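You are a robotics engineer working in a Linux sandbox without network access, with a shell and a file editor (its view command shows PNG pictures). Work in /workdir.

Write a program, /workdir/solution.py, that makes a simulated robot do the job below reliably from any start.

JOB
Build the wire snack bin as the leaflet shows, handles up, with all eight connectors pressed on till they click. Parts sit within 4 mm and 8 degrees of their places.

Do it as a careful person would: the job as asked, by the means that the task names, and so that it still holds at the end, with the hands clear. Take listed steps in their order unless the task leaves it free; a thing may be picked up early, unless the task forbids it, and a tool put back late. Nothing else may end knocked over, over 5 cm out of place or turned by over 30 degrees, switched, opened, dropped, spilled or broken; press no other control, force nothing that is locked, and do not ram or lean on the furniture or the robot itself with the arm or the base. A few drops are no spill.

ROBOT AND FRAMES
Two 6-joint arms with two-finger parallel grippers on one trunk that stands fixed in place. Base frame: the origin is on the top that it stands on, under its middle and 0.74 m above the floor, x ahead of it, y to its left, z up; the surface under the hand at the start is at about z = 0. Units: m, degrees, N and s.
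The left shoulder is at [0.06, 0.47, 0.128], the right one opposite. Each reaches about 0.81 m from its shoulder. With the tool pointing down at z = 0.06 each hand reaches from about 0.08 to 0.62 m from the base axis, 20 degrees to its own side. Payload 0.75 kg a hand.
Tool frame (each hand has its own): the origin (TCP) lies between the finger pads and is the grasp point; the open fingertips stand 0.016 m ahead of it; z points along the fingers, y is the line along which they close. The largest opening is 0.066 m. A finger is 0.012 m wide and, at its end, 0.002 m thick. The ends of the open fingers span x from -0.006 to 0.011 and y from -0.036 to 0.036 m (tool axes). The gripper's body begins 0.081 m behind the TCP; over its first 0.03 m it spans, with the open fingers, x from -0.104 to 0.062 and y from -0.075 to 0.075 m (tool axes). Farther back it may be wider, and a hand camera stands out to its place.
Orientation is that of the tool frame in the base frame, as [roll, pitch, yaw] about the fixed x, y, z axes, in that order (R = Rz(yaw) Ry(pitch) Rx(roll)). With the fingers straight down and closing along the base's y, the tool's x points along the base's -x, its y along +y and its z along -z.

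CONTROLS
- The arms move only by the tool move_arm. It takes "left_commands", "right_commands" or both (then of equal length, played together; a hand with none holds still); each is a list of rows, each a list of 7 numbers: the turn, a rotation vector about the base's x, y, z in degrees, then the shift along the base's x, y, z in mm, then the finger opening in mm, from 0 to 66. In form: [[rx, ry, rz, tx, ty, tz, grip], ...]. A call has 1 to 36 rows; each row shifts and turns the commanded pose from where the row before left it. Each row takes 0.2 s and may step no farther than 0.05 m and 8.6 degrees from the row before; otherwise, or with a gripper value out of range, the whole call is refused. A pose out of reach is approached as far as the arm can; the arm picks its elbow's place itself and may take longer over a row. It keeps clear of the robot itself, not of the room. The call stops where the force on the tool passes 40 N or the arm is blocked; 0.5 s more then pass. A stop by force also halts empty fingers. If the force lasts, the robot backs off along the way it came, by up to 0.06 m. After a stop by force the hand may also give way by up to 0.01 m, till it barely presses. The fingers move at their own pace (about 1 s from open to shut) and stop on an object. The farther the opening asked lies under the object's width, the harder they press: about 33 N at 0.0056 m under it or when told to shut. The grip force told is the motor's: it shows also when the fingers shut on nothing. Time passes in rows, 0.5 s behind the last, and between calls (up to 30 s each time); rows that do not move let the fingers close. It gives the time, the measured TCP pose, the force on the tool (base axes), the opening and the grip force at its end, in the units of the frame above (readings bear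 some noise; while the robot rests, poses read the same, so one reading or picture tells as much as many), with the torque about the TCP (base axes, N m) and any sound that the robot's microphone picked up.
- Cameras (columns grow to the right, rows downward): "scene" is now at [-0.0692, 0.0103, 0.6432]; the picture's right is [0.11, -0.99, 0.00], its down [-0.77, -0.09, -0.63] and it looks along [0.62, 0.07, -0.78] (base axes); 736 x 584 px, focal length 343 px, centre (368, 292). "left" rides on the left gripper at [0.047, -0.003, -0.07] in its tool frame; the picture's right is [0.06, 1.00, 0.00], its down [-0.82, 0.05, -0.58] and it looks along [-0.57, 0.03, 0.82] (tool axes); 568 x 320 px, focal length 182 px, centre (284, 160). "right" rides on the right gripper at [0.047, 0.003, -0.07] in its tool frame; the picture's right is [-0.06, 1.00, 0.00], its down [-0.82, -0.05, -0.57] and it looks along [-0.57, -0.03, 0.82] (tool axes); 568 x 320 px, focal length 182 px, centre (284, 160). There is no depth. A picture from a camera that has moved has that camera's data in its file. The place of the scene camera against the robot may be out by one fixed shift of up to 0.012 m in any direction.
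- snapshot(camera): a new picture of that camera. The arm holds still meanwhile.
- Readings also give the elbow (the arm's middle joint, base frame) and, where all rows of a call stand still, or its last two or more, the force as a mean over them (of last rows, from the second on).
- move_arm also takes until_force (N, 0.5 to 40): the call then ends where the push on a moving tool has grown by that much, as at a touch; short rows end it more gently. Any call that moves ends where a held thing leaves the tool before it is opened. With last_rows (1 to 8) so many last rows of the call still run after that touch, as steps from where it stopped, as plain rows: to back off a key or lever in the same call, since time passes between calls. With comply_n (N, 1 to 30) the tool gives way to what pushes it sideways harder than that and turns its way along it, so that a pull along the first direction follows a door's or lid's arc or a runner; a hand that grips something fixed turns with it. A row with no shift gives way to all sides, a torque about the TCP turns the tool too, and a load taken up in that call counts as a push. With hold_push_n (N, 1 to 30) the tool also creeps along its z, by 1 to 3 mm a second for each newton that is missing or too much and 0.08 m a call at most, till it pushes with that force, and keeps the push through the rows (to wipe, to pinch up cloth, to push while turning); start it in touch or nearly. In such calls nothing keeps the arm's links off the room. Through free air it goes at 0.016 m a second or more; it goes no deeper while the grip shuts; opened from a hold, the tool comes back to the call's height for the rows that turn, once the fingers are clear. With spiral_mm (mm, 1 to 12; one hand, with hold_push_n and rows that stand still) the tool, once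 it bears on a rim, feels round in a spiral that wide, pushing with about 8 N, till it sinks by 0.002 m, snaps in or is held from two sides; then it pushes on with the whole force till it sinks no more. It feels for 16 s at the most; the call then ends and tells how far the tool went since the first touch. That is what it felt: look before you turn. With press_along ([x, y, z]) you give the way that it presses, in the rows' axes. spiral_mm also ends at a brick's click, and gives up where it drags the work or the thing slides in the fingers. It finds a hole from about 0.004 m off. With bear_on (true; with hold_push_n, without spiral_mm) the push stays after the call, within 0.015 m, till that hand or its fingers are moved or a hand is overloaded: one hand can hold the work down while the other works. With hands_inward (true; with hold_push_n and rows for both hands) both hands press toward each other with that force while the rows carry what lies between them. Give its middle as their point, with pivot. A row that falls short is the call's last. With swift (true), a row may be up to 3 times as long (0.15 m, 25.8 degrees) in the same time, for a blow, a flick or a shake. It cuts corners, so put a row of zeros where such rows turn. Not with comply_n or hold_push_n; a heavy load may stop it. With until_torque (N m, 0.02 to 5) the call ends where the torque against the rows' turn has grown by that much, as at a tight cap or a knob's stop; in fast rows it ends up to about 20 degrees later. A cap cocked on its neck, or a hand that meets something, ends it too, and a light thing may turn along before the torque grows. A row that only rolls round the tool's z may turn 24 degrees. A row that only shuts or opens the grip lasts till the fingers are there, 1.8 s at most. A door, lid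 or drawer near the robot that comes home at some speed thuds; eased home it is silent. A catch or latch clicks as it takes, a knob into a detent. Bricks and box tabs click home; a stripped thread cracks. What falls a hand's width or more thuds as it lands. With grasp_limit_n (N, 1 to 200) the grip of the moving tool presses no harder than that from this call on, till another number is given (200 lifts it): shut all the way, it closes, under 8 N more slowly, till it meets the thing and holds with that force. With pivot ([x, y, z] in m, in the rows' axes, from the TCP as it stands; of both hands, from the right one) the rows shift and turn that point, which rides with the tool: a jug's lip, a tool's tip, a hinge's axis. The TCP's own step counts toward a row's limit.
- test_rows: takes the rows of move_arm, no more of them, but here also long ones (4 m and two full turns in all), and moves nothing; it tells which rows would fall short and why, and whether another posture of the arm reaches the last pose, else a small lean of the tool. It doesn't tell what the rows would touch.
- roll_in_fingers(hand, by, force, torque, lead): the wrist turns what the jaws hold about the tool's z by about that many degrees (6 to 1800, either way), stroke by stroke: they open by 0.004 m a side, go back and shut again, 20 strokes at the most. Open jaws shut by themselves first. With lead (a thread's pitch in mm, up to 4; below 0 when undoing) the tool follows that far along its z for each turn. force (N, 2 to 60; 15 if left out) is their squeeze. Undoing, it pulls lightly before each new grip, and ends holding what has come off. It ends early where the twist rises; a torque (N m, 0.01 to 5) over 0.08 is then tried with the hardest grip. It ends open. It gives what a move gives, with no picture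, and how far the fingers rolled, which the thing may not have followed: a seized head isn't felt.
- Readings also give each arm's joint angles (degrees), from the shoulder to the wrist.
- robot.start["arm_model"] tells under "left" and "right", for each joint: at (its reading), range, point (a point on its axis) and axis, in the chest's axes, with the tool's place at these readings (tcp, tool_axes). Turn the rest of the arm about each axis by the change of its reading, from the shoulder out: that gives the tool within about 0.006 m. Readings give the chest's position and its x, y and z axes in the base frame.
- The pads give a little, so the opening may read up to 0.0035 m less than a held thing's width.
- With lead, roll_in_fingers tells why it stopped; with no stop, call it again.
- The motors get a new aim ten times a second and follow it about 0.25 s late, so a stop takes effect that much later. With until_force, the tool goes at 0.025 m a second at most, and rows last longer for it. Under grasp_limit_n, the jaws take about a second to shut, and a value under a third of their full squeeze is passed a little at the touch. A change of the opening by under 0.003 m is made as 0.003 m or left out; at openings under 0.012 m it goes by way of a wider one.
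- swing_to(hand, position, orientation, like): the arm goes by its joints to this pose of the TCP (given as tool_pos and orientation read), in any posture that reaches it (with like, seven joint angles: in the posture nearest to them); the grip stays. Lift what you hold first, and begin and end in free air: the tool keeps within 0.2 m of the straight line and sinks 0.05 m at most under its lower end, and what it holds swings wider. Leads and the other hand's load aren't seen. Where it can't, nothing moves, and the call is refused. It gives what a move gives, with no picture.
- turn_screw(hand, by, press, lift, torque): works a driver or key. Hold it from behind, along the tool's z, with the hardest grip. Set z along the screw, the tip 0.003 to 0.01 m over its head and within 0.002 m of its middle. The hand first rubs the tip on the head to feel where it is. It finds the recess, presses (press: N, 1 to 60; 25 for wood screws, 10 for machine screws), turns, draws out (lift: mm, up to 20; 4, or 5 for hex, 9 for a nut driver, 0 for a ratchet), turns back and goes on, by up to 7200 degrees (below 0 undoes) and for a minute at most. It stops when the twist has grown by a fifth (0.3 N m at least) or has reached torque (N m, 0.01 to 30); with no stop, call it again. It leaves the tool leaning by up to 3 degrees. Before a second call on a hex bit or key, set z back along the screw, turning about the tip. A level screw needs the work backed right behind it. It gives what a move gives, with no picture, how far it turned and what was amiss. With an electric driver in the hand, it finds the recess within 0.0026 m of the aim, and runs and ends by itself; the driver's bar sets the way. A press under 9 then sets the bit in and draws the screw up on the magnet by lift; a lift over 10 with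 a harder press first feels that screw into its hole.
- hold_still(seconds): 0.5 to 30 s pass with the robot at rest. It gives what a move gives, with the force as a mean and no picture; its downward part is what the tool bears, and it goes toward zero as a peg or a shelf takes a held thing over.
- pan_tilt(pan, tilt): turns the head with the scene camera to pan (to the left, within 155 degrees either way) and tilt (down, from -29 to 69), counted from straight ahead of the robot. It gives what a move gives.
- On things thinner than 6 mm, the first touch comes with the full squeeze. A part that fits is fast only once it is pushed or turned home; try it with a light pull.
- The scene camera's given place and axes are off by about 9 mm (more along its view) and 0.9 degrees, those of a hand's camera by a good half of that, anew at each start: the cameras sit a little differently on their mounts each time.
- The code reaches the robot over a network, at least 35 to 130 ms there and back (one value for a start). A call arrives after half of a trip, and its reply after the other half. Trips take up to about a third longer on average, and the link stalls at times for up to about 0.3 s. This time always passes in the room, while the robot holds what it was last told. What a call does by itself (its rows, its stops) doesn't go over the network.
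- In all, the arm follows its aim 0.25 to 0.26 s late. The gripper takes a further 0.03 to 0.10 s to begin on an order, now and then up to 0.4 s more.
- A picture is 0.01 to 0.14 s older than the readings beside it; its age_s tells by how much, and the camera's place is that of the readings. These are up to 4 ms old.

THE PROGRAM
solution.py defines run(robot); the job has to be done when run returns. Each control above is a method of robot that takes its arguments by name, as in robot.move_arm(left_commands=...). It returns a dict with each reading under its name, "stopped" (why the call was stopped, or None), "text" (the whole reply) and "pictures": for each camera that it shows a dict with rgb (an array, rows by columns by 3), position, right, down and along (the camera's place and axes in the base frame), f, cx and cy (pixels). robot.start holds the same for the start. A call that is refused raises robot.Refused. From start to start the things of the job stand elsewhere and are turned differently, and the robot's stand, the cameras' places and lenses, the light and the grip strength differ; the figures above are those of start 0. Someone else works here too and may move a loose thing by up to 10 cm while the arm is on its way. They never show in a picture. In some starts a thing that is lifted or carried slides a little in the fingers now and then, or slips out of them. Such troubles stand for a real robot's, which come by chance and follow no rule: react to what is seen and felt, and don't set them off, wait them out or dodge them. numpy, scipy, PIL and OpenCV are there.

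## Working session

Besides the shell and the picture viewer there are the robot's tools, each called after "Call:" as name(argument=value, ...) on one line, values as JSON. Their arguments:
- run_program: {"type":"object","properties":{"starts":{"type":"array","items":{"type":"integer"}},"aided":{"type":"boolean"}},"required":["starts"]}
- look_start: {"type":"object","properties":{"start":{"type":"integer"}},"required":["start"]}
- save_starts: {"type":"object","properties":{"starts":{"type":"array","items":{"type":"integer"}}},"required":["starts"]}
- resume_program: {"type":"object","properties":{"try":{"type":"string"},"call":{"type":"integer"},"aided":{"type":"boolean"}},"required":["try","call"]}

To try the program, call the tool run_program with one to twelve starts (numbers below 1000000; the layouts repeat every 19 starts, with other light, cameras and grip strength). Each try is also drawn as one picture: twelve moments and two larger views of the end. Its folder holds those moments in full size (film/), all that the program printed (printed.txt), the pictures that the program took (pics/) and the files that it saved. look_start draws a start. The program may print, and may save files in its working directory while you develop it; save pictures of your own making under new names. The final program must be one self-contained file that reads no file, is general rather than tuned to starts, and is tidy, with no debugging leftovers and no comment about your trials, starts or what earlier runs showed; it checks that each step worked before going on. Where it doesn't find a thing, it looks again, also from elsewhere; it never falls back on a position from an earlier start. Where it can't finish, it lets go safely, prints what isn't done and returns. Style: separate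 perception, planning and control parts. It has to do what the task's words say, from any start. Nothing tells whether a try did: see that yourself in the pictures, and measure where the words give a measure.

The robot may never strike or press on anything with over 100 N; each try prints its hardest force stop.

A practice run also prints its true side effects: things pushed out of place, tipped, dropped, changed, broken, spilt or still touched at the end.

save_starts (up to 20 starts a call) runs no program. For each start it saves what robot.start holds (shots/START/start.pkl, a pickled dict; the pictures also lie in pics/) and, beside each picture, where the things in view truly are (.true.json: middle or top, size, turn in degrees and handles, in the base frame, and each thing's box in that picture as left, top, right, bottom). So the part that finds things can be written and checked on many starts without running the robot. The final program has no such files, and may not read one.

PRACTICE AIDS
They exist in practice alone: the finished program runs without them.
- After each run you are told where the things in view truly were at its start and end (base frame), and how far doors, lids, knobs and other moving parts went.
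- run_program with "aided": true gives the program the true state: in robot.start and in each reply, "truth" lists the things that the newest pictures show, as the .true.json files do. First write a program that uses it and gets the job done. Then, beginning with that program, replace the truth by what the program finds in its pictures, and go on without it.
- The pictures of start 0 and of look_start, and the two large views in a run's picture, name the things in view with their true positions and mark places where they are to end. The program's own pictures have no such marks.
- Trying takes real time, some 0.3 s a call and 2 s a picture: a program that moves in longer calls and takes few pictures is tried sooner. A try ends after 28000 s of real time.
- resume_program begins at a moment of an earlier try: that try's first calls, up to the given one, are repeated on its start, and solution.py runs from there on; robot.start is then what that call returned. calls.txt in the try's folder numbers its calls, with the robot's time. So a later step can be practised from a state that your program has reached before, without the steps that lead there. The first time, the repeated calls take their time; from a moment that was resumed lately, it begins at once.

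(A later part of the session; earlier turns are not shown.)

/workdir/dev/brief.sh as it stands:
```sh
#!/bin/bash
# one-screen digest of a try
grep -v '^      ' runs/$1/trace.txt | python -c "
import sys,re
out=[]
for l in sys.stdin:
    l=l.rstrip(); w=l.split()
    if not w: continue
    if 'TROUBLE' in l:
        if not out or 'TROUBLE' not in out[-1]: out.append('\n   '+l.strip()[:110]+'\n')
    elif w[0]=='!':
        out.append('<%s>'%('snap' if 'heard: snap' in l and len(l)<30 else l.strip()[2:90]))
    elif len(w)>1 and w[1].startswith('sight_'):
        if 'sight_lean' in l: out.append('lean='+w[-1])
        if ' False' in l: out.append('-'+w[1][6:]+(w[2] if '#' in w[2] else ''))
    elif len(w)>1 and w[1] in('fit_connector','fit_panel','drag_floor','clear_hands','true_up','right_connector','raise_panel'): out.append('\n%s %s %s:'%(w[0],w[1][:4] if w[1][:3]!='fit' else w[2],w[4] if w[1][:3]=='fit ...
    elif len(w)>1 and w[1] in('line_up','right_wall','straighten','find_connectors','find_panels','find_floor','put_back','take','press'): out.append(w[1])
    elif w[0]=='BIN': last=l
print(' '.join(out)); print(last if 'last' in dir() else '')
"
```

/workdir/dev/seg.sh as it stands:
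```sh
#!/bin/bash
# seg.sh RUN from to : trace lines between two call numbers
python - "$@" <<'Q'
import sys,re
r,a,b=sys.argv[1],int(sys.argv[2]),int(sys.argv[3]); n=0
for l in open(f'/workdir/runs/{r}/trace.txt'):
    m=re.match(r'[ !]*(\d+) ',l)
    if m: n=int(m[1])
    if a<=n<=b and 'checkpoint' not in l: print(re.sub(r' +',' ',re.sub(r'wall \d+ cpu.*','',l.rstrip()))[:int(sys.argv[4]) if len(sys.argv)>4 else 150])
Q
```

Call:
run_program(starts=[60,62,63,64,65,66,67,68,72,80,77,78], aided=true)

```text
start 60: the program ran to its end; ended at 815 s after 518 calls; force stops 0; side effects: none; picture: runs/017_start60/film.png
truly, at the start (base frame, m): wire floor panel middle [0.534, 0.12, 0.008], turned -8.0 degrees; long wire panel middle [0.522, -0.232, 0.073], turned 165.0 degrees; short wire panel middle [0.534, -0.187, 0.062], turned 165.0 degrees; long wire panel middle [0.547, -0.14, 0.073], turned 165.0 degrees; short wire panel middle [0.559, -0.094, 0.062], turned 165.0 degrees; foot connector middle [0.596, 0.393, 0.022], turned -113.0 degrees; top connector middle [0.526, 0.395, 0.019], turned 90.0 degrees; foot connector middle [0.655, 0.495, 0.022], turned 125.0 degrees; top connector middle [0.377, 0.487, 0.015], turned 83.0 degrees; foot connector middle [0.392, 0.403, 0.018], turned -79.0 degrees; top connector middle [0.459, 0.395, 0.019], turned 90.0 degrees; foot connector middle [0.474, 0.486, 0.022], turned -135.0 degrees; top connector middle [0.535, 0.446, 0.019], turned -3.0 degrees; wire bin leaflet middle [0.232, 0.025, 0.133], turned 85.0 degrees; panel tray middle [0.54, -0.166, 0.011], turned 75.0 degrees
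truly, at the end (base frame, m): wire floor panel middle [0.469, 0.178, 0.008], turned -88.0 degrees; long wire panel middle [0.394, 0.175, 0.089], turned -88.0 degrees; short wire panel middle [0.472, 0.067, 0.078], turned 2.0 degrees; long wire panel middle [0.543, 0.179, 0.089], turned -88.0 degrees; short wire panel middle [0.466, 0.287, 0.078], turned 2.0 degrees; foot connector middle [0.391, 0.286, 0.024], turned -89.0 degrees; top connector middle [0.397, 0.065, 0.127], turned -180.0 degrees; foot connector middle [0.547, 0.07, 0.024], turned 92.0 degrees; top connector middle [0.54, 0.289, 0.127], turned -89.0 degrees; foot connector middle [0.541, 0.289, 0.024], turned -90.0 degrees; top connector middle [0.546, 0.069, 0.127], turned -176.0 degrees; foot connector middle [0.397, 0.066, 0.024], turned 179.0 degrees; top connector middle [0.391, 0.285, 0.127], turned 93.0 degrees; connector tray middle [0.56, 0.435, 0.006], turned 90.0 degrees
The bin is built.
calls 518 pics 94 wall 1285 cpu 39

start 62: the program ran to its end; ended at 816 s after 505 calls; force stops 0; side effects: none; picture: runs/017_start62/film.png
truly, at the start (base frame, m): wire floor panel middle [0.497, 0.131, 0.008], turned 19.0 degrees; long wire panel middle [0.527, -0.263, 0.073], turned 176.0 degrees; short wire panel middle [0.531, -0.215, 0.062], turned 176.0 degrees; long wire panel middle [0.535, -0.167, 0.073], turned 176.0 degrees; short wire panel middle [0.538, -0.12, 0.062], turned 176.0 degrees; foot connector middle [0.618, 0.347, 0.022], turned 91.0 degrees; top connector middle [0.484, 0.346, 0.019], turned 91.0 degrees; foot connector middle [0.561, 0.455, 0.022], turned -30.0 degrees; top connector middle [0.409, 0.415, 0.019], turned 180.0 degrees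; foot connector middle [0.551, 0.347, 0.022], turned 91.0 degrees; top connector middle [0.414, 0.468, 0.019], turned -48.0 degrees; foot connector middle [0.502, 0.446, 0.022], turned -80.0 degrees; top connector middle [0.346, 0.382, 0.015], turned 31.0 degrees; wire bin leaflet middle [0.175, 0.115, 0.133], turned 90.0 degrees; connector tray middle [0.517, 0.386, 0.006], turned 91.0 degrees; panel tray middle [0.533, -0.194, 0.011], turned 86.0 degrees
truly, at the end (base frame, m): wire floor panel middle [0.415, 0.175, 0.008], turned -3.0 degrees; long wire panel middle [0.418, 0.25, 0.089], turned -3.0 degrees; short wire panel middle [0.524, 0.17, 0.078], turned -93.0 degrees; long wire panel middle [0.411, 0.1, 0.089], turned -3.0 degrees; short wire panel middle [0.305, 0.181, 0.078], turned -93.0 degrees; foot connector middle [0.301, 0.106, 0.024], turned -4.0 degrees; top connector middle [0.301, 0.107, 0.127], turned 177.0 degrees; foot connector middle [0.309, 0.255, 0.024], turned 87.0 degrees; top connector middle [0.308, 0.255, 0.127], turned 87.0 degrees; foot connector middle [0.521, 0.094, 0.024], turned 87.0 degrees; top connector middle [0.521, 0.095, 0.127], turned -1.0 degrees; foot connector middle [0.529, 0.244, 0.024], turned 175.0 degrees; top connector middle [0.528, 0.244, 0.127], turned -3.0 degrees; connector tray middle [0.517, 0.386, 0.006], turned 91.0 degrees; panel tray middle [0.533, -0.194, 0.011], turned 86.0 degrees
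The bin is built.
calls 505 pics 95 wall 1331 cpu 40

start 63: the program ran to its end; ended at 1949 s after 1363 calls; force stops 0; side effects: bin top2 is still touched; picture: runs/017_start63/film.png
truly, at the start (base frame, m): wire floor panel middle [0.518, 0.073, 0.008], turned 98.0 degrees; long wire panel middle [0.464, -0.288, 0.073], turned 176.0 degrees; short wire panel middle [0.467, -0.24, 0.062], turned 176.0 degrees; long wire panel middle [0.471, -0.192, 0.073], turned 176.0 degrees; short wire panel middle [0.474, -0.145, 0.062], turned 176.0 degrees; foot connector middle [0.621, 0.342, 0.022], turned 86.0 degrees; top connector middle [0.487, 0.393, 0.019], turned 142.0 degrees; foot connector middle [0.549, 0.347, 0.022], turned -159.0 degrees; top connector middle [0.502, 0.469, 0.019], turned 60.0 degrees; foot connector middle [0.339, 0.459, 0.018], turned 155.0 degrees; top connector middle [0.631, 0.44, 0.019], turned 130.0 degrees; foot connector middle [0.324, 0.374, 0.018], turned -177.0 degrees; top connector middle [0.426, 0.435, 0.019], turned 86.0 degrees; connector tray middle [0.524, 0.389, 0.006], turned 86.0 degrees; wire bin leaflet middle [0.173, 0.019, 0.133], turned 95.0 degrees; panel tray middle [0.469, -0.219, 0.011], turned 86.0 degrees
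truly, at the end (base frame, m): wire floor panel middle [0.397, 0.123, 0.008], turned 96.0 degrees; long wire panel middle [0.474, 0.131, 0.089], turned -84.0 degrees; short wire panel middle [0.408, 0.011, 0.078], turned 6.0 degrees; long wire panel middle [0.323, 0.115, 0.089], turned -84.0 degrees; short wire panel middle [0.386, 0.233, 0.078], turned 6.0 degrees; foot connector middle [0.334, 0.006, 0.024], turned 6.0 degrees; top connector middle [0.491, 0.389, 0.019], turned 142.0 degrees; foot connector middle [0.483, 0.021, 0.024], turned -174.0 degrees; top connector middle [0.313, 0.225, 0.127], turned 97.0 degrees; foot connector middle [0.46, 0.24, 0.024], turned 96.0 degrees; top connector middle [0.312, 0.226, 0.16], turned 98.0 degrees; foot connector middle [0.311, 0.225, 0.024], turned -174.0 degrees; top connector middle [0.465, 0.241, 0.127], turned 95.0 degrees; wire bin leaflet middle [0.173, 0.019, 0.133], turned 95.0 degrees; connector tray middle [0.524, 0.389, 0.006], turned 86.0 degrees; panel tray middle [0.469, -0.219, 0.011], turned 86.0 degrees
Setback: the grip missed the top connector
Setback: the top connector does not go into its seat
Setback: the top connector does not go into its seat
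Setback: the top connector does not go into its seat
Setback: the top connector does not go into its seat
Setback: the top connector does not go into its seat
Setback: the top connector does not go into its seat
Setback: the top connector does not go into its seat
Setback: the top connector does not go into its seat
Setback: the top connector does not go into its seat
e "solution.py", line 2366, in w
    try: return f(s,*a,**k)
                ~^^^^^^^^^^
  File "solution.py", line 2236, in clear_hands
    hand.glide(shift(z=0.04) @ hand.tool if load else hand.tool @ shift(z=-0.04))
    ~~~~~~~~~~^^^^^^^^^^^^^^^^^^^^^^^^^^^^^^^^^^^^^^^^^^^^^^^^^^^^^^^^^^^^^^^^^^^
  File "solution.py", line 1713, in glide
    return self.follow(path[reached], **options) and reached.all()
           ~~~~~~~~~~~^^^^^^^^^^^^^^^^^^^^^^^^^^
  File "solution.py", line 1704, in follow
    return self.send(aims, **options)
           ~~~~~~~~~^^^^^^^^^^^^^^^^^
  File "solution.py", line 1686, in send
    reply = self.robot.move_arm(**{self.side + "_commands": rows.tolist()}, **options)
  File "solution.py", line 2287, in call
    if _time.time()-s.t0>s.limit: raise SystemExit('wall clock')
                                  ^^^^^^^^^^^^^^^^^^^^^^^^^^^^^^
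SystemExit: wall clock

calls 1363 pics 268 wall 3303 cpu 152

start 64: the program ran to its end; ended at 763 s after 489 calls; force stops 0; side effects: none; picture: runs/017_start64/film.png
truly, at the start (base frame, m): wire floor panel middle [0.51, 0.154, 0.008], turned -34.0 degrees; long wire panel middle [0.519, -0.2, 0.073], turned -175.0 degrees; short wire panel middle [0.515, -0.153, 0.062], turned -175.0 degrees; long wire panel middle [0.511, -0.104, 0.073], turned -175.0 degrees; short wire panel middle [0.507, -0.057, 0.062], turned -175.0 degrees; foot connector middle [0.606, 0.431, 0.022], turned -16.0 degrees; top connector middle [0.469, 0.419, 0.019], turned 4.0 degrees; foot connector middle [0.609, 0.518, 0.022], turned 159.0 degrees; top connector middle [0.348, 0.492, 0.015], turned 18.0 degrees; foot connector middle [0.543, 0.395, 0.022], turned 90.0 degrees; top connector middle [0.417, 0.519, 0.019], turned -45.0 degrees; foot connector middle [0.514, 0.503, 0.022], turned 106.0 degrees; top connector middle [0.324, 0.431, 0.015], turned 163.0 degrees; connector tray middle [0.51, 0.435, 0.006], turned 90.0 degrees; wire bin leaflet middle [0.2, 0.099, 0.133], turned 100.0 degrees; panel tray middle [0.513, -0.131, 0.011], turned 95.0 degrees
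truly, at the end (base frame, m): wire floor panel middle [0.436, 0.205, 0.008], turned 2.0 degrees; long wire panel middle [0.433, 0.279, 0.089], turned 2.0 degrees; short wire panel middle [0.327, 0.201, 0.078], turned 92.0 degrees; long wire panel middle [0.439, 0.13, 0.089], turned 2.0 degrees; short wire panel middle [0.546, 0.21, 0.078], turned -88.0 degrees; foot connector middle [0.323, 0.275, 0.024], turned 3.0 degrees; top connector middle [0.549, 0.135, 0.127], turned 91.0 degrees; foot connector middle [0.543, 0.284, 0.024], turned 94.0 degrees; top connector middle [0.323, 0.275, 0.127], turned 3.0 degrees; foot connector middle [0.549, 0.135, 0.024], turned 91.0 degrees; top connector middle [0.329, 0.126, 0.127], turned 1.0 degrees; foot connector middle [0.33, 0.125, 0.024], turned -87.0 degrees; top connector middle [0.543, 0.284, 0.127], turned 92.0 degrees; connector tray middle [0.51, 0.435, 0.006], turned 90.0 degrees
The bin is built.
calls 489 pics 95 wall 1132 cpu 42

start 65: the program ran to its end; ended at 823 s after 514 calls; force stops 0; side effects: none; picture: runs/017_start65/film.png
truly, at the start (base frame, m): wire floor panel middle [0.493, 0.085, 0.008], turned 148.0 degrees; long wire panel middle [0.516, -0.286, 0.073], turned 178.0 degrees; short wire panel middle [0.518, -0.238, 0.062], turned 178.0 degrees; long wire panel middle [0.519, -0.19, 0.073], turned 178.0 degrees; short wire panel middle [0.521, -0.142, 0.062], turned 178.0 degrees; foot connector middle [0.33, 0.479, 0.018], turned 123.0 degrees; top connector middle [0.475, 0.341, 0.019], turned 90.0 degrees; foot connector middle [0.599, 0.399, 0.022], turned -52.0 degrees; top connector middle [0.417, 0.345, 0.019], turned 132.0 degrees; foot connector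 middle [0.542, 0.342, 0.022], turned 90.0 degrees; top connector middle [0.408, 0.425, 0.019], turned -170.0 degrees; foot connector middle [0.542, 0.422, 0.022], turned 90.0 degrees; top connector middle [0.332, 0.385, 0.015], turned -162.0 degrees; wire bin leaflet middle [0.207, 0.124, 0.133], turned 88.0 degrees; connector tray middle [0.509, 0.381, 0.006], turned 90.0 degrees; panel tray middle [0.518, -0.216, 0.011], turned 88.0 degrees
truly, at the end (base frame, m): wire floor panel middle [0.449, 0.161, 0.008], turned 176.0 degrees; long wire panel middle [0.454, 0.236, 0.089], turned -4.0 degrees; short wire panel middle [0.34, 0.169, 0.078], turned 86.0 degrees; long wire panel middle [0.445, 0.087, 0.089], turned -4.0 degrees; short wire panel middle [0.559, 0.155, 0.078], turned -94.0 degrees; foot connector middle [0.344, 0.243, 0.024], turned -2.0 degrees; top connector middle [0.335, 0.094, 0.128], turned -94.0 degrees; foot connector middle [0.555, 0.079, 0.024], turned -94.0 degrees; top connector middle [0.555, 0.08, 0.127], turned 177.0 degrees; foot connector middle [0.564, 0.229, 0.024], turned 177.0 degrees; top connector middle [0.344, 0.243, 0.127], turned -94.0 degrees; foot connector middle [0.335, 0.093, 0.024], turned -4.0 degrees; top connector middle [0.564, 0.229, 0.127], turned 88.0 degrees; connector tray middle [0.509, 0.381, 0.006], turned 90.0 degrees; panel tray middle [0.518, -0.216, 0.011], turned 88.0 degrees; wire bin leaflet middle [0.207, 0.124, 0.133], turned 88.0 degrees
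The bin is built.
calls 514 pics 94 wall 1294 cpu 41

start 66: the program ran to its end; ended at 851 s after 527 calls; force stops 0; side effects: none; picture: runs/017_start66/film.png
truly, at the start (base frame, m): wire floor panel middle [0.482, 0.136, 0.008], turned -27.0 degrees; long wire panel middle [0.528, -0.281, 0.073], turned -179.0 degrees; short wire panel middle [0.527, -0.234, 0.062], turned -179.0 degrees; long wire panel middle [0.526, -0.185, 0.073], turned -179.0 degrees; short wire panel middle [0.525, -0.138, 0.062], turned -179.0 degrees; foot connector middle [0.625, 0.404, 0.022], turned 98.0 degrees; top connector middle [0.492, 0.384, 0.019], turned 98.0 degrees; foot connector middle [0.613, 0.483, 0.022], turned 98.0 degrees; top connector middle [0.416, 0.463, 0.019], turned -94.0 degrees; foot connector middle [0.429, 0.405, 0.022], turned 63.0 degrees; top connector middle [0.327, 0.443, 0.015], turned 93.0 degrees; foot connector middle [0.559, 0.477, 0.022], turned 89.0 degrees; top connector middle [0.325, 0.354, 0.015], turned -86.0 degrees; connector tray middle [0.52, 0.429, 0.006], turned 98.0 degrees; panel tray middle [0.527, -0.212, 0.011], turned 91.0 degrees
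truly, at the end (base frame, m): wire floor panel middle [0.432, 0.186, 0.008], turned 2.0 degrees; long wire panel middle [0.43, 0.261, 0.089], turned 2.0 degrees; short wire panel middle [0.322, 0.184, 0.078], turned -89.0 degrees; long wire panel middle [0.434, 0.112, 0.089], turned 2.0 degrees; short wire panel middle [0.542, 0.19, 0.078], turned -89.0 degrees; foot connector middle [0.54, 0.264, 0.024], turned 92.0 degrees; top connector middle [0.544, 0.115, 0.127], turned -180.0 degrees; foot connector middle [0.32, 0.258, 0.024], turned 3.0 degrees; top connector middle [0.324, 0.109, 0.127], turned -90.0 degrees; foot connector middle [0.324, 0.108, 0.024], turned -178.0 degrees; top connector middle [0.54, 0.265, 0.127], turned -89.0 degrees; foot connector middle [0.544, 0.115, 0.024], turned 91.0 degrees; top connector middle [0.32, 0.258, 0.127], turned 2.0 degrees; connector tray middle [0.52, 0.429, 0.006], turned 98.0 degrees; panel tray middle [0.527, -0.213, 0.011], turned 91.0 degrees
The bin is built.
calls 527 pics 97 wall 1302 cpu 44

start 67: the program ran to its end; ended at 821 s after 531 calls; force stops 0; side effects: none; picture: runs/017_start67/film.png
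truly, at the start (base frame, m): wire floor panel middle [0.608, -0.029, 0.008], turned 96.0 degrees; long wire panel middle [0.515, -0.396, 0.073], turned 156.0 degrees; short wire panel middle [0.534, -0.352, 0.062], turned 156.0 degrees; long wire panel middle [0.553, -0.308, 0.073], turned 156.0 degrees; short wire panel middle [0.572, -0.264, 0.062], turned 156.0 degrees; foot connector middle [0.39, 0.287, 0.018], turned -71.0 degrees; top connector middle [0.527, 0.277, 0.019], turned -74.0 degrees; foot connector middle [0.656, 0.359, 0.022], turned -4.0 degrees; top connector middle [0.519, 0.372, 0.019], turned 87.0 degrees; foot connector middle [0.633, 0.269, 0.022], turned 2.0 degrees; top connector middle [0.578, 0.369, 0.019], turned -153.0 degrees; foot connector middle [0.375, 0.388, 0.018], turned -166.0 degrees; top connector middle [0.468, 0.339, 0.019], turned 88.0 degrees; panel tray middle [0.543, -0.332, 0.011], turned 66.0 degrees
truly, at the end (base frame, m): wire floor panel middle [0.465, 0.029, 0.008], turned 83.0 degrees; long wire panel middle [0.539, 0.021, 0.089], turned -97.0 degrees; short wire panel middle [0.452, -0.08, 0.078], turned -6.0 degrees; long wire panel middle [0.39, 0.038, 0.089], turned -96.0 degrees; short wire panel middle [0.477, 0.139, 0.078], turned -6.0 degrees; foot connector middle [0.552, 0.13, 0.024], turned 174.0 degrees; top connector middle [0.526, -0.088, 0.127], turned -95.0 degrees; foot connector middle [0.526, -0.089, 0.024], turned -96.0 degrees; top connector middle [0.403, 0.148, 0.127], turned 83.0 degrees; foot connector middle [0.377, -0.072, 0.024], turned -97.0 degrees; top connector middle [0.551, 0.13, 0.127], turned -97.0 degrees; foot connector middle [0.403, 0.147, 0.024], turned -98.0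 degrees; top connector middle [0.378, -0.071, 0.127], turned -98.0 degrees; panel tray middle [0.543, -0.332, 0.011], turned 66.0 degrees; connector tray middle [0.567, 0.295, 0.006], turned 88.0 degrees
The bin is built.
calls 531 pics 99 wall 1344 cpu 42

start 68: the program ran to its end; ended at 823 s after 509 calls; force stops 0; side effects: none; picture: runs/017_start68/film.png
truly, at the start (base frame, m): wire floor panel middle [0.483, 0.139, 0.008], turned 10.0 degrees; long wire panel middle [0.504, -0.268, 0.073], turned -167.0 degrees; short wire panel middle [0.493, -0.222, 0.062], turned -167.0 degrees; long wire panel middle [0.482, -0.174, 0.073], turned -167.0 degrees; short wire panel middle [0.471, -0.128, 0.062], turned -167.0 degrees; foot connector middle [0.563, 0.355, 0.022], turned 54.0 degrees; top connector middle [0.479, 0.353, 0.019], turned 90.0 degrees; foot connector middle [0.331, 0.343, 0.018], turned 129.0 degrees; top connector middle [0.326, 0.464, 0.015], turned -119.0 degrees; foot connector middle [0.626, 0.437, 0.022], turned -150.0 degrees; top connector middle [0.41, 0.403, 0.019], turned 171.0 degrees; foot connector middle [0.478, 0.405, 0.022], turned -173.0 degrees; top connector middle [0.416, 0.468, 0.019], turned 173.0 degrees; wire bin leaflet middle [0.187, 0.038, 0.133], turned 96.0 degrees; connector tray middle [0.513, 0.393, 0.006], turned 90.0 degrees; panel tray middle [0.488, -0.2, 0.011], turned 103.0 degrees
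truly, at the end (base frame, m): wire floor panel middle [0.42, 0.166, 0.008], turned 4.0 degrees; long wire panel middle [0.414, 0.241, 0.089], turned 4.0 degrees; short wire panel middle [0.309, 0.159, 0.078], turned -86.0 degrees; long wire panel middle [0.423, 0.091, 0.089], turned 4.0 degrees; short wire panel middle [0.529, 0.173, 0.078], turned -86.0 degrees; foot connector middle [0.314, 0.085, 0.024], turned 94.0 degrees; top connector middle [0.304, 0.234, 0.127], turned -177.0 degrees; foot connector middle [0.525, 0.248, 0.024], turned -88.0 degrees; top connector middle [0.524, 0.248, 0.127], turned -176.0 degrees; foot connector middle [0.305, 0.234, 0.024], turned -87.0 degrees; top connector middle [0.533, 0.098, 0.127], turned -86.0 degrees; foot connector middle [0.534, 0.098, 0.024], turned -86.0 degrees; top connector middle [0.314, 0.084, 0.127], turned -85.0 degrees; connector tray middle [0.514, 0.393, 0.006], turned 90.0 degrees; panel tray middle [0.488, -0.201, 0.011], turned 103.0 degrees
The bin is built.
calls 509 pics 96 wall 1342 cpu 41

start 72: the program ran to its end; ended at 858 s after 528 calls; force stops 0; side effects: none; picture: runs/017_start72/film.png
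truly, at the start (base frame, m): wire floor panel middle [0.489, 0.092, 0.008], turned 124.0 degrees; long wire panel middle [0.473, -0.289, 0.073], turned 166.0 degrees; short wire panel middle [0.484, -0.243, 0.062], turned 166.0 degrees; long wire panel middle [0.496, -0.196, 0.073], turned 166.0 degrees; short wire panel middle [0.508, -0.15, 0.062], turned 166.0 degrees; foot connector middle [0.61, 0.345, 0.022], turned 90.0 degrees; top connector middle [0.476, 0.345, 0.019], turned 90.0 degrees; foot connector middle [0.618, 0.462, 0.022], turned 154.0 degrees; top connector middle [0.485, 0.442, 0.019], turned -15.0 degrees; foot connector middle [0.543, 0.345, 0.022], turned 90.0 degrees; top connector middle [0.35, 0.381, 0.015], turned 94.0 degrees; foot connector middle [0.543, 0.425, 0.022], turned 90.0 degrees; top connector middle [0.421, 0.404, 0.019], turned 114.0 degrees; wire bin leaflet middle [0.183, 0.14, 0.133], turned 83.0 degrees; connector tray middle [0.51, 0.385, 0.006], turned 90.0 degrees; panel tray middle [0.489, -0.222, 0.011], turned 76.0 degrees
truly, at the end (base frame, m): wire floor panel middle [0.459, 0.175, 0.008], turned 177.0 degrees; long wire panel middle [0.463, 0.249, 0.089], turned -3.0 degrees; short wire panel middle [0.349, 0.18, 0.078], turned 87.0 degrees; long wire panel middle [0.455, 0.101, 0.089], turned -3.0 degrees; short wire panel middle [0.569, 0.17, 0.078], turned -93.0 degrees; foot connector middle [0.565, 0.095, 0.024], turned 88.0 degrees; top connector middle [0.565, 0.096, 0.127], turned 85.0 degrees; foot connector middle [0.345, 0.106, 0.024], turned -3.0 degrees; top connector middle [0.354, 0.254, 0.128], turned 87.0 degrees; foot connector middle [0.572, 0.245, 0.024], turned -3.0 degrees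; top connector middle [0.573, 0.244, 0.127], turned -93.0 degrees; foot connector middle [0.353, 0.255, 0.024], turned 87.0 degrees; top connector middle [0.346, 0.106, 0.127], turned 89.0 degrees; connector tray middle [0.51, 0.385, 0.006], turned 90.0 degrees; panel tray middle [0.49, -0.222, 0.011], turned 76.0 degrees; wire bin leaflet middle [0.183, 0.14, 0.133], turned 83.0 degrees
The bin is built.
calls 528 pics 103 wall 1313 cpu 49

start 80: the program ran to its end; ended at 1034 s after 705 calls; force stops 0; side effects: none; picture: runs/017_start80/film.png
truly, at the start (base frame, m): wire floor panel middle [0.55, 0.002, 0.008], turned -105.0 degrees; long wire panel middle [0.561, -0.368, 0.073], turned -173.0 degrees; short wire panel middle [0.555, -0.321, 0.062], turned -173.0 degrees; long wire panel middle [0.55, -0.273, 0.073], turned -173.0 degrees; short wire panel middle [0.544, -0.226, 0.062], turned -173.0 degrees; foot connector middle [0.597, 0.302, 0.022], turned -99.0 degrees; top connector middle [0.377, 0.344, 0.015], turned 92.0 degrees; foot connector middle [0.672, 0.364, 0.022], turned 38.0 degrees; top connector middle [0.528, 0.369, 0.019], turned 76.0 degrees; foot connector middle [0.531, 0.269, 0.022], turned -178.0 degrees; top connector middle [0.471, 0.251, 0.019], turned 90.0 degrees; foot connector middle [0.616, 0.368, 0.022], turned -179.0 degrees; top connector middle [0.46, 0.359, 0.019], turned 81.0 degrees; panel tray middle [0.553, -0.299, 0.011], turned 97.0 degrees
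truly, at the end (base frame, m): wire floor panel middle [0.552, 0.023, 0.008], turned 39.0 degrees; long wire panel middle [0.507, 0.081, 0.089], turned 39.0 degrees; short wire panel middle [0.467, -0.046, 0.078], turned 129.0 degrees; long wire panel middle [0.599, -0.036, 0.089], turned 39.0 degrees; short wire panel middle [0.639, 0.091, 0.078], turned 128.0 degrees; foot connector middle [0.685, 0.032, 0.024], turned -52.0 degrees; top connector middle [0.686, 0.033, 0.127], turned 38.0 degrees; foot connector middle [0.592, 0.15, 0.024], turned 128.0 degrees; top connector middle [0.513, -0.104, 0.127], turned 39.0 degrees; foot connector middle [0.42, 0.013, 0.024], turned -52.0 degrees; top connector middle [0.593, 0.149, 0.127], turned -52.0 degrees; foot connector middle [0.513, -0.105, 0.024], turned -52.0 degrees; top connector middle [0.421, 0.012, 0.127], turned 128.0 degrees; panel tray middle [0.553, -0.299, 0.011], turned 97.0 degrees; connector tray middle [0.577, 0.301, 0.006], turned 91.0 degrees
Setback: the foot connector does not go into its seat
The bin is built.
calls 705 pics 137 wall 1628 cpu 63

start 77: the program ran to its end; ended at 812 s after 508 calls; force stops 0; side effects: none; picture: runs/017_start77/film.png
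truly, at the start (base frame, m): wire floor panel middle [0.505, 0.113, 0.008], turned 126.0 degrees; long wire panel middle [0.486, -0.285, 0.073], turned 173.0 degrees; short wire panel middle [0.492, -0.238, 0.062], turned 173.0 degrees; long wire panel middle [0.498, -0.19, 0.073], turned 173.0 degrees; short wire panel middle [0.504, -0.142, 0.062], turned 173.0 degrees; foot connector middle [0.623, 0.412, 0.022], turned 108.0 degrees; top connector middle [0.322, 0.375, 0.015], turned 3.0 degrees; foot connector middle [0.614, 0.479, 0.022], turned -125.0 degrees; top connector middle [0.494, 0.486, 0.019], turned -48.0 degrees; foot connector middle [0.557, 0.386, 0.022], turned 93.0 degrees; top connector middle [0.337, 0.457, 0.015], turned -149.0 degrees; foot connector middle [0.554, 0.466, 0.022], turned 93.0 degrees; top connector middle [0.42, 0.459, 0.019], turned 93.0 degrees; connector tray middle [0.523, 0.424, 0.006], turned 93.0 degrees; panel tray middle [0.495, -0.216, 0.011], turned 83.0 degrees; wire bin leaflet middle [0.191, 0.087, 0.133], turned 87.0 degrees
truly, at the end (base frame, m): wire floor panel middle [0.407, 0.166, 0.008], turned 90.0 degrees; long wire panel middle [0.482, 0.167, 0.089], turned -90.0 degrees; short wire panel middle [0.406, 0.276, 0.078], turned 0.0 degrees; long wire panel middle [0.332, 0.166, 0.089], turned -90.0 degrees; short wire panel middle [0.407, 0.056, 0.078], turned 0.0 degrees; foot connector middle [0.332, 0.275, 0.024], turned 179.0 degrees; top connector middle [0.331, 0.276, 0.127], turned 90.0 degrees; foot connector middle [0.483, 0.056, 0.024], turned 179.0 degrees; top connector middle [0.333, 0.056, 0.127], turned 90.0 degrees; foot connector middle [0.482, 0.276, 0.024], turned -92.0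 degrees; top connector middle [0.481, 0.277, 0.127], turned -179.0 degrees; foot connector middle [0.333, 0.055, 0.024], turned 0.0 degrees; top connector middle [0.482, 0.057, 0.127], turned 1.0 degrees; connector tray middle [0.523, 0.424, 0.006], turned 93.0 degrees; panel tray middle [0.495, -0.215, 0.011], turned 83.0 degrees
Setback: the long panel is no longer in its place
The bin is built.
calls 508 pics 101 wall 1289 cpu 45

start 78: the program ran to its end; ended at 760 s after 493 calls; force stops 0; side effects: none; picture: runs/017_start78/film.png
truly, at the start (base frame, m): wire floor panel middle [0.483, 0.066, 0.008], turned 174.0 degrees; long wire panel middle [0.476, -0.3, 0.073], turned 161.0 degrees; short wire panel middle [0.491, -0.255, 0.062], turned 161.0 degrees; long wire panel middle [0.506, -0.209, 0.073], turned 161.0 degrees; short wire panel middle [0.521, -0.164, 0.062], turned 161.0 degrees; foot connector middle [0.602, 0.451, 0.022], turned -53.0 degrees; top connector middle [0.485, 0.367, 0.019], turned 135.0 degrees; foot connector middle [0.56, 0.357, 0.022], turned -2.0 degrees; top connector middle [0.49, 0.467, 0.019], turned -84.0 degrees; foot connector middle [0.329, 0.371, 0.018], turned -67.0 degrees; top connector middle [0.409, 0.345, 0.019], turned 90.0 degrees; foot connector middle [0.543, 0.425, 0.022], turned 90.0 degrees; top connector middle [0.324, 0.443, 0.015], turned 53.0 degrees; wire bin leaflet middle [0.194, 0.048, 0.133], turned 91.0 degrees; connector tray middle [0.51, 0.385, 0.006], turned 90.0 degrees; panel tray middle [0.498, -0.234, 0.011], turned 71.0 degrees
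truly, at the end (base frame, m): wire floor panel middle [0.408, 0.13, 0.008], turned 98.0 degrees; long wire panel middle [0.483, 0.141, 0.089], turned -82.0 degrees; short wire panel middle [0.394, 0.239, 0.078], turned 8.0 degrees; long wire panel middle [0.334, 0.12, 0.089], turned -82.0 degrees; short wire panel middle [0.424, 0.021, 0.078], turned 8.0 degrees; foot connector middle [0.498, 0.031, 0.024], turned -173.0 degrees; top connector middle [0.349, 0.011, 0.127], turned 98.0 degrees; foot connector middle [0.319, 0.229, 0.024], turned 98.0 degrees; top connector middle [0.498, 0.032, 0.127], turned -83.0 degrees; foot connector middle [0.468, 0.249, 0.024], turned 96.0 degrees; top connector middle [0.32, 0.229, 0.127], turned 98.0 degrees; foot connector middle [0.349, 0.011, 0.024], turned -84.0 degrees; top connector middle [0.468, 0.25, 0.127], turned 9.0 degrees; connector tray middle [0.51, 0.385, 0.006], turned 90.0 degrees; panel tray middle [0.498, -0.234, 0.011], turned 71.0 degrees
The bin is built.
calls 493 pics 91 wall 1179 cpu 40
```

```bash
cd /workdir; bash dev/brief.sh 017_start63 | cut -c1-200 | sed -n 10,22p; bash dev/brief.sh 017_start80 | cut -c1-220 | head -30; for r in 60 62 64 65 66 67 68 72 77 78 80; do echo $r $(bash dev/brief.sh 017_start$r | grep true) $(grep BIN runs/017_start$r/trace.txt | tail -1 | grep -o 't\[[^]]*\]' | tr -s ' '); done
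```

```text
204 long 2: take take line_up 
251 short 1: take take line_up 
300 short 3: take take line_up straighten take 
354 top 1: take line_up -floorleft#77 press <snap> 
386 top 2: take line_up -floorright#79 -floorleft#81 press take press <426 stopped in row 19 (left hand): the held thing left the tool; the commanded pose is n> take 
   TROUBLE in take the grip missed the top connector
 
434 clea : find_floor find_connectors 
448 top 2: -connectorleft#87 find_connectors take line_up -floorleft#97 <snap> line_up -floorleft#100 line_up -floorleft#103 line_up -floorleft#106 
   TROUBLE in bring_in the top connector does not go into its seat
 
531 clea : put_back find_floor find_connectors 
568 top 2: take line_up -floorleft#118 line_up -floorleft#121 line_up -floorleft#124 line_up -floorleft#127 

2 clea : find_panels find_connectors 
42 foot 0: take line_up press <snap> 
66 drag : take 
82 drag : 
82 foot 3: take line_up press <snap> 
106 foot 1: take line_up press <snap> 
129 foot 2: take line_up -floorleft#35 line_up -floorleft#37 line_up -floorleft#39 line_up -floorleft#41 
   TROUBLE in bring_in the foot connector does not go into its seat
 
215 clea : put_back find_floor find_panels find_connectors 
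241 foot 2: take line_up -floorleft#51 press <snap> 
267 long 0: take take line_up 
311 long 2: take take line_up -floorleft#66 -floorleft#69 
355 short 3: take take line_up 
400 drag : take 
416 short 1: take take line_up 
463 top 1: take line_up -wall press <snap> 
503 top 0: -connectorleft#96 find_connectors take line_up -floorscene#102 press <snap> 
549 drag : -floorscene#104 take 
565 top 2: take line_up press <snap> 
601 drag : take -floorscene#114 
617 drag : take 
634 top 3: -connectorleft#120 find_connectors take line_up -floorleft#127 -wall press <snap> 
676 true : lean=-0.3 lean=4.7 right_wall take lean=0.2 lean=-1.5 
703 clea :
   BIN [ 0.5 -1.3  2.4] f[-110 -75 24 y-1 t0] f[-110 75 24 y-1 t0] f[110 -75 24 y-1 t0] f[110 75 24 y-1 t0] l[-1 -74 89 y0 t1] l[0 75 89 y0 t0] s[-110 0 78 y-1 t0] s[110 0 78 y0 t0] t[-110 -74 127 y-1 t1] t[-111 75 127 y
60 509 true : lean=-1.1 lean=-0.5 t[-109 -75 127 y1 t0] t[-109 74 127 y-1 t0] t[111 -75 127 y-2 t0] t[111 74 127 y2 t0]
62 496 true : lean=0.3 lean=-1.4 t[-110 -74 127 y-0 t1] t[-111 75 127 y-0 t0] t[109 75 127 y-0 t0] t[110 -74 127 y2 t1]
64 480 true : lean=-0.9 lean=-1.0 t[-110 75 127 y1 t0] t[-111 -74 127 y-1 t0] t[110 -75 127 y-1 t0] t[110 75 127 y-0 t0]
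65 505 true : lean=0.5 lean=-1.1 t[-110 -74 128 y-0 t1] t[-110 75 127 y-0 t0] t[110 -74 127 y1 t0] t[110 75 127 y2 t0]
66 518 true : lean=-0.3 lean=-1.0 t[-110 -74 127 y-2 t0] t[-110 75 127 y0 t0] t[110 -75 127 y-2 t0] t[110 76 127 y-1 t0]
67 522 true : lean=-0.6 lean=-0.2 t[-110 74 127 y-0 t0] t[-111 -75 127 y-0 t0] t[109 75 127 y2 t0] t[110 -74 127 y-1 t0]
68 500 true : lean=-0.6 lean=0.5 t[-110 -76 127 y1 t0] t[-111 75 127 y-1 t0] t[109 -75 127 y0 t0] t[109 75 127 y0 t0]
72 519 true : lean=-1.1 lean=-0.6 t[-108 74 128 y-0 t0] t[-109 -75 127 y2 t0] t[110 -74 127 y-2 t0] t[111 74 127 y-0 t0]
77 499 true : lean=-1.2 lean=0.2 t[-111 -76 127 y-0 t0] t[-111 74 127 y1 t0] t[109 -75 127 y-0 t0] t[109 74 127 y1 t0]
78 484 true : lean=0.5 lean=-1.0 t[-110 -74 127 y0 t0] t[-111 75 127 y1 t0] t[109 75 127 y-1 t0] t[110 -75 127 y0 t0]
80 676 true : lean=-0.3 lean=4.7 right_wall take lean=0.2 lean=-1.5 t[-110 -74 127 y-1 t1] t[-111 75 127 y-1 t0] t[109 -74 127 y-1 t1] t[110 74 127 y0 t0]
```

```bash
cd /workdir; bash dev/seg.sh 017_start63 386 434 130 | grep -v "sight_floor.*True"; bash dev/seg.sh 017_start80 129 175 120 | grep -v "sight_floor.*True"
```

```text
386 fit_connector top connector 2 
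386 fetch_connector top connector 
 388 sight_connector left#78 True [-0.22 0.01 -0.36 0.99 -0.44 0.44]
388 take left 
393 lift left 
394 bring_in 2 
394 line_up 2 
 399 sight_floor right#79 False [0. 0. 0.] cost 126 n 12
 399 sight_floor left#81 False [0. 0. 0.] cost 126 n 12
 399 sight_held_connector left#81 True [-0.15 0.59 -0.37 0.65 -0.06 -0.18]
 399 sight_wall True [-0.94 -0.49 -0.1 0.83 -0.48 0.18]
 399 sight_wall True [-0.34 0.01 -0.03 0.05 -1.86 0.38]
399 lower left 
 entry [ 0.52 -1.65]
 400 [-0.18 0.35 0.21 0.77 -1.28 33.62] F [-0.1 -1.2 1.7] w 34.6 (1 -1 z33 t1 y-1)
 401 [-0.29 0.36 0.24 0.69 -1.48 31.08] F [ 0.5 -0.7 1.3] w 34.6 (1 -1 z30 t1 y-1)
 402 [-0.21 0.16 -0.06 0.36 -1.79 26.56] F [-0.4 -0.3 1.2] w 34.6 (1 -2 z26 t1 y-1)
 403 [-0.09 0.11 -0.37 0.13 -1.51 22.95] F [ 0.1 -0.8 1.3] w 34.6 (0 -1 z22 t1 y-1)
 404 [-0.11 0.04 -0.44 0.2 -1.31 18.84] F [0.5 1.6 1.3] w 34.6 (0 -1 z18 t1 y-2)
 405 [-0.17 -0.16 -0.31 1.53 -0.84 17.63] F [-2.4 5. 10.5] w 34.6 (2 -1 z17 t1 y-1)
405 press
 406 [ 0.5 0.53 -0.78 -0.62 0.71 11.22] F [-0.8 -1.2 1.4] w 34.6 (0 1 z11 t0 y-2)
 407 [ 1.11 1.33 -0.75 -4.2 3.69 0.3 ] F [-1.3 -0.3 7.4] w 34.6 (-4 4 z0 t1 y-2)
 408 [ 0.55 0.44 -0.97 -3.53 2.8 -4.67] F [-0.3 -1.3 24.2] w 34.8 (-4 3 z-1 t3 y-1)
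 409 [ 0.21 0.18 -1.11 -2.65 1.99 -7.4 ] F [ 0. -0.1 21.9] w 34.8 (-3 3 z-1 t5 y-1)
 410 [ 0.41 0.01 -1.11 -2.71 2.64 -10.44] F [-0.7 0.1 20.5] w 34.8 (-4 4 z-1 t5 y0)
 411 [ 0.5 0.31 -1.23 -3.71 3.61 -14.4 ] F [ 0. 0. 20.2] w 34.8 (-4 5 z-1 t5 y0)
 412 [ 0.32 0.23 -1.08 -3.74 3.27 -17.56] F [-1.5 -1.1 26.1] w 34.8 (-5 5 z-1 t5 y-1)
 413 [ 1.16 1.27 -0.91 -5.85 5.83 -27.87] F [-0.2 0. 20.1] w 31.7 (-7 7 z-1 t6 y-1)
 414 [ 1.72 1.87 -1.23 -8.26 8.18 -43.14] F [ 1.2 -1.6 17. ] w 28.7 (-8 9 z-1 t7 y-2)
 415 [ 1.81 1.76 -1.63 -8.35 8.3 -42.65] F [ 3. -1.6 0.1] w 28.7 (-8 9 z-1 t7 y-2)
415 let_go left 
 416 [ 1.81 1.76 -1.63 -8.43 8.24 -42.62] F [ 1.1 -0.9 -0.8] w 47.7 (0 -0 z0 t1 y-2)
 417 [ 1.35 1.16 -1.53 -18.7 17.63 3.28] F [ 0.5 0.2 -2.6] w 47.7 (0 -0 z0 t1 y-2)
417 take left 
422 press
 ! 426 stopped in row 19 (left hand): the held thing left the tool; the commanded pose is now the measured one
427 let_go left 
429 take left 
 TROUBLE in take the grip missed the top connector
 TROUBLE in fit_connector the grip missed the top connector
 BIN [ 1. 5.4 -2.9] f[-110 -75 24 y0 t0] f[-110 75 24 y-1 t0] f[110 -75 24 y0 t0] f[110 75 24 y0 t0] l[1 -74 89 y0 t1] l[1 78 89 y
434 clear_hands 
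434 let_go left 
 129 [ 0.69 0.58 -1.56 -7.64 17.29 36.44] F [ 3.2 -5.7 0.3] w 47.6 (-1 1 z0 t0 y-1)
 BIN [ 0.3 -2. 1.1] f[-109 76 24 y-1 t0] f[110 -75 24 y-1 t0] f[111 75 24 y-1 t0]
129 next_seat 
129 fit_connector foot connector 2 
129 fetch_connector foot connector 
 131 sight_connector left#33 True [ 0.06 0.07 -0.05 -0.92 -0.45 -0.19]
131 take left 
136 lift left 
137 bring_in 2 
137 line_up 2 
 140 sight_floor left#35 False [0. 0. 0.] cost 54 n 5
 140 sight_held_connector left#35 True [ 0.65 -3.13 -0.38 1.49 -0.91 -8.85]
140 lower left 
 141 [ 0.09 -0.01 0.23 0.94 2.18 20.72] F [-6.8 5.3 -0.5] w 34.5 (4 -5 z18 t3 y0)
 142 [ 0.16 0. 0.11 0.31 0.85 18.94] F [-5.2 3.9 0.9] w 34.5 (3 -6 z16 t3 y0)
 143 [ 0.4 0.26 0.12 -0.79 0.24 12.82] F [-5.6 3.8 1.3] w 34.5 (2 -7 z10 t4 y0)
 144 [ 0.46 0.01 -0.3 -0.2 -1.92 12.25] F [-6.3 5. 1.9] w 34.5 (3 -9 z10 t4 y0)
 145 [ 0.39 0.17 0.06 0.59 -2.3 12.48] F [-0.8 0.5 4.5] w 34.5 (4 -10 z10 t4 y0)
 146 [ 0.58 0.34 -0.52 -0.22 -1.54 12.41] F [-5.2 3.2 1.7] w 34.5 (3 -9 z10 t4 y0)
 147 [ 0.4 0.29 -0.73 -0.26 -1.36 12.44] F [ 1.9 -1.6 3.8] w 34.5 (3 -9 z10 t4 y0)
 148 [ 0.25 0.34 -0.69 -0.19 -1.44 12.36] F [ 3.8 -1.5 4.2] w 34.5 (3 -9 z10 t4 y0)
 149 [-0.19 0.42 -0.96 -0.22 -1.31 12.24] F [ 1.2 -1.1 7.5] w 34.5 (3 -9 z10 t3 y0)
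 150 [-0.41 0.51 -0.81 -0.1 -1.65 12.15] F [-1.3 -1.2 11.4] w 34.5 (3 -9 z10 t4 y0)
 151 [-0.02 0.46 -0.89 -0.38 -1.39 12.42] F [-2.4 1.8 0.7] w 34.5 (3 -8 z10 t4 y0)
151 lift left 
 152 [-0.08 0.93 -0.89 -1.17 -1.93 16.63] F [ 0.6 -0.6 -2.7] w 34.5 (2 -9 z14 t4 y0)
152 line_up 2 
 155 sight_floor left#37 False [0. 0. 0.] cost 55 n 6
 155 sight_held_connector left#37 True [-1.76 -1.33 -1.32 0.92 0.36 -5.91]
155 lower left 
 156 [-0.17 -0.25 0.16 -0.09 1.21 26.43] F [-6.9 4.4 1. ] w 34.5 (4 -12 z20 t5 y-2)
 157 [ 0.28 -0.05 -0.19 0.33 0.05 17.88] F [-2.2 1.9 0.1] w 34.5 (4 -13 z12 t6 y-2)
 158 [ 0.18 -0.2 -0.32 0.12 -0.58 17.97] F [-1.2 0.7 1.7] w 34.5 (4 -13 z12 t6 y-2)
 159 [ 0.2 -0.17 -0.37 0.02 -0.63 17.72] F [-2.1 1.3 0.4] w 34.5 (4 -13 z12 t6 y-2)
 160 [ 0.14 0.02 0.11 0.49 -0.98 14.53] F [0.8 1.3 4.3] w 34.5 (5 -14 z8 t6 y-2)
 161 [-0.2 -0.01 0.11 0.4 -1.81 14.1 ] F [ 3.2 -2.3 2.7] w 34.5 (5 -14 z8 t7 y-2)
 162 [-0.05 -0.09 0.16 0.33 -1.87 14.1 ] F [ 3.1 -3.4 5.1] w 34.5 (5 -14 z8 t7 y-2)
 163 [ 0.86 -0.1 0.15 -0.19 -0.89 14.62] F [-3.8 1.9 1.5] w 34.5 (4 -14 z8 t8 y-2)
 164 [ 0.72 0.13 -0.45 -0.19 0.77 14.86] F [ 2.1 -0.4 0.5] w 34.5 (4 -12 z10 t8 y-2)
 165 [ 0.01 -0.2 -0.66 1.45 -0.38 20.79] F [-6.2 3.8 0.8] w 34.5 (5 -13 z16 t7 y-3)
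 166 [-0.04 0.35 -0.38 0.45 0.2 16.19] F [ 2.9 -1.6 0.2] w 34.5 (5 -12 z10 t7 y-2)
 167 [-0.05 0.26 -0.39 1.03 0.24 16.64] F [-4.6 3.1 0.6] w 34.5 (5 -12 z12 t7 y-2)
 168 [-0.44 -0.11 -0.9 0.58 -1. 18.01] F [-1.8 1.3 0. ] w 34.5 (4 -14 z12 t7 y-3)
 169 [-0.06 0.06 -0.71 0.83 -0.02 17.11] F [-4.7 2.6 -1.1] w 34.5 (5 -12 z12 t7 y-3)
 170 [-0.07 0.23 -0.77 0.47 0.06 17.94] F [-4.7 2.6 -1.1] w 34.5 (4 -13 z12 t7 y-3)
 171 [-0.48 -0.11 -0.96 0.89 -1.33 21.46] F [-5.6 4.1 0.5] w 34.5 (5 -14 z16 t7 y-3)
 172 [-0.28 -0.13 -0.69 1.64 -0.54 22.15] F [-0.4 0.3 0.1] w 34.5 (6 -13 z16 t7 y-3)
 173 [-0.28 -0.14 -0.64 1.72 -0.49 21.87] F [ 1.8 -1.5 -0.3] w 34.5 (6 -13 z16 t7 y-3)
 174 [-0.17 0.35 -0.72 0.24 -0.11 19.48] F [ 3.6 -2.6 -0.2] w 34.5 (4 -13 z14 t7 y-3)
 175 [-0.1 0.43 -0.72 0.11 0.17 18.63] F [ 2.1 -1.7 -0.5] w 34.5 (4 -13 z14 t7 y-3)
```

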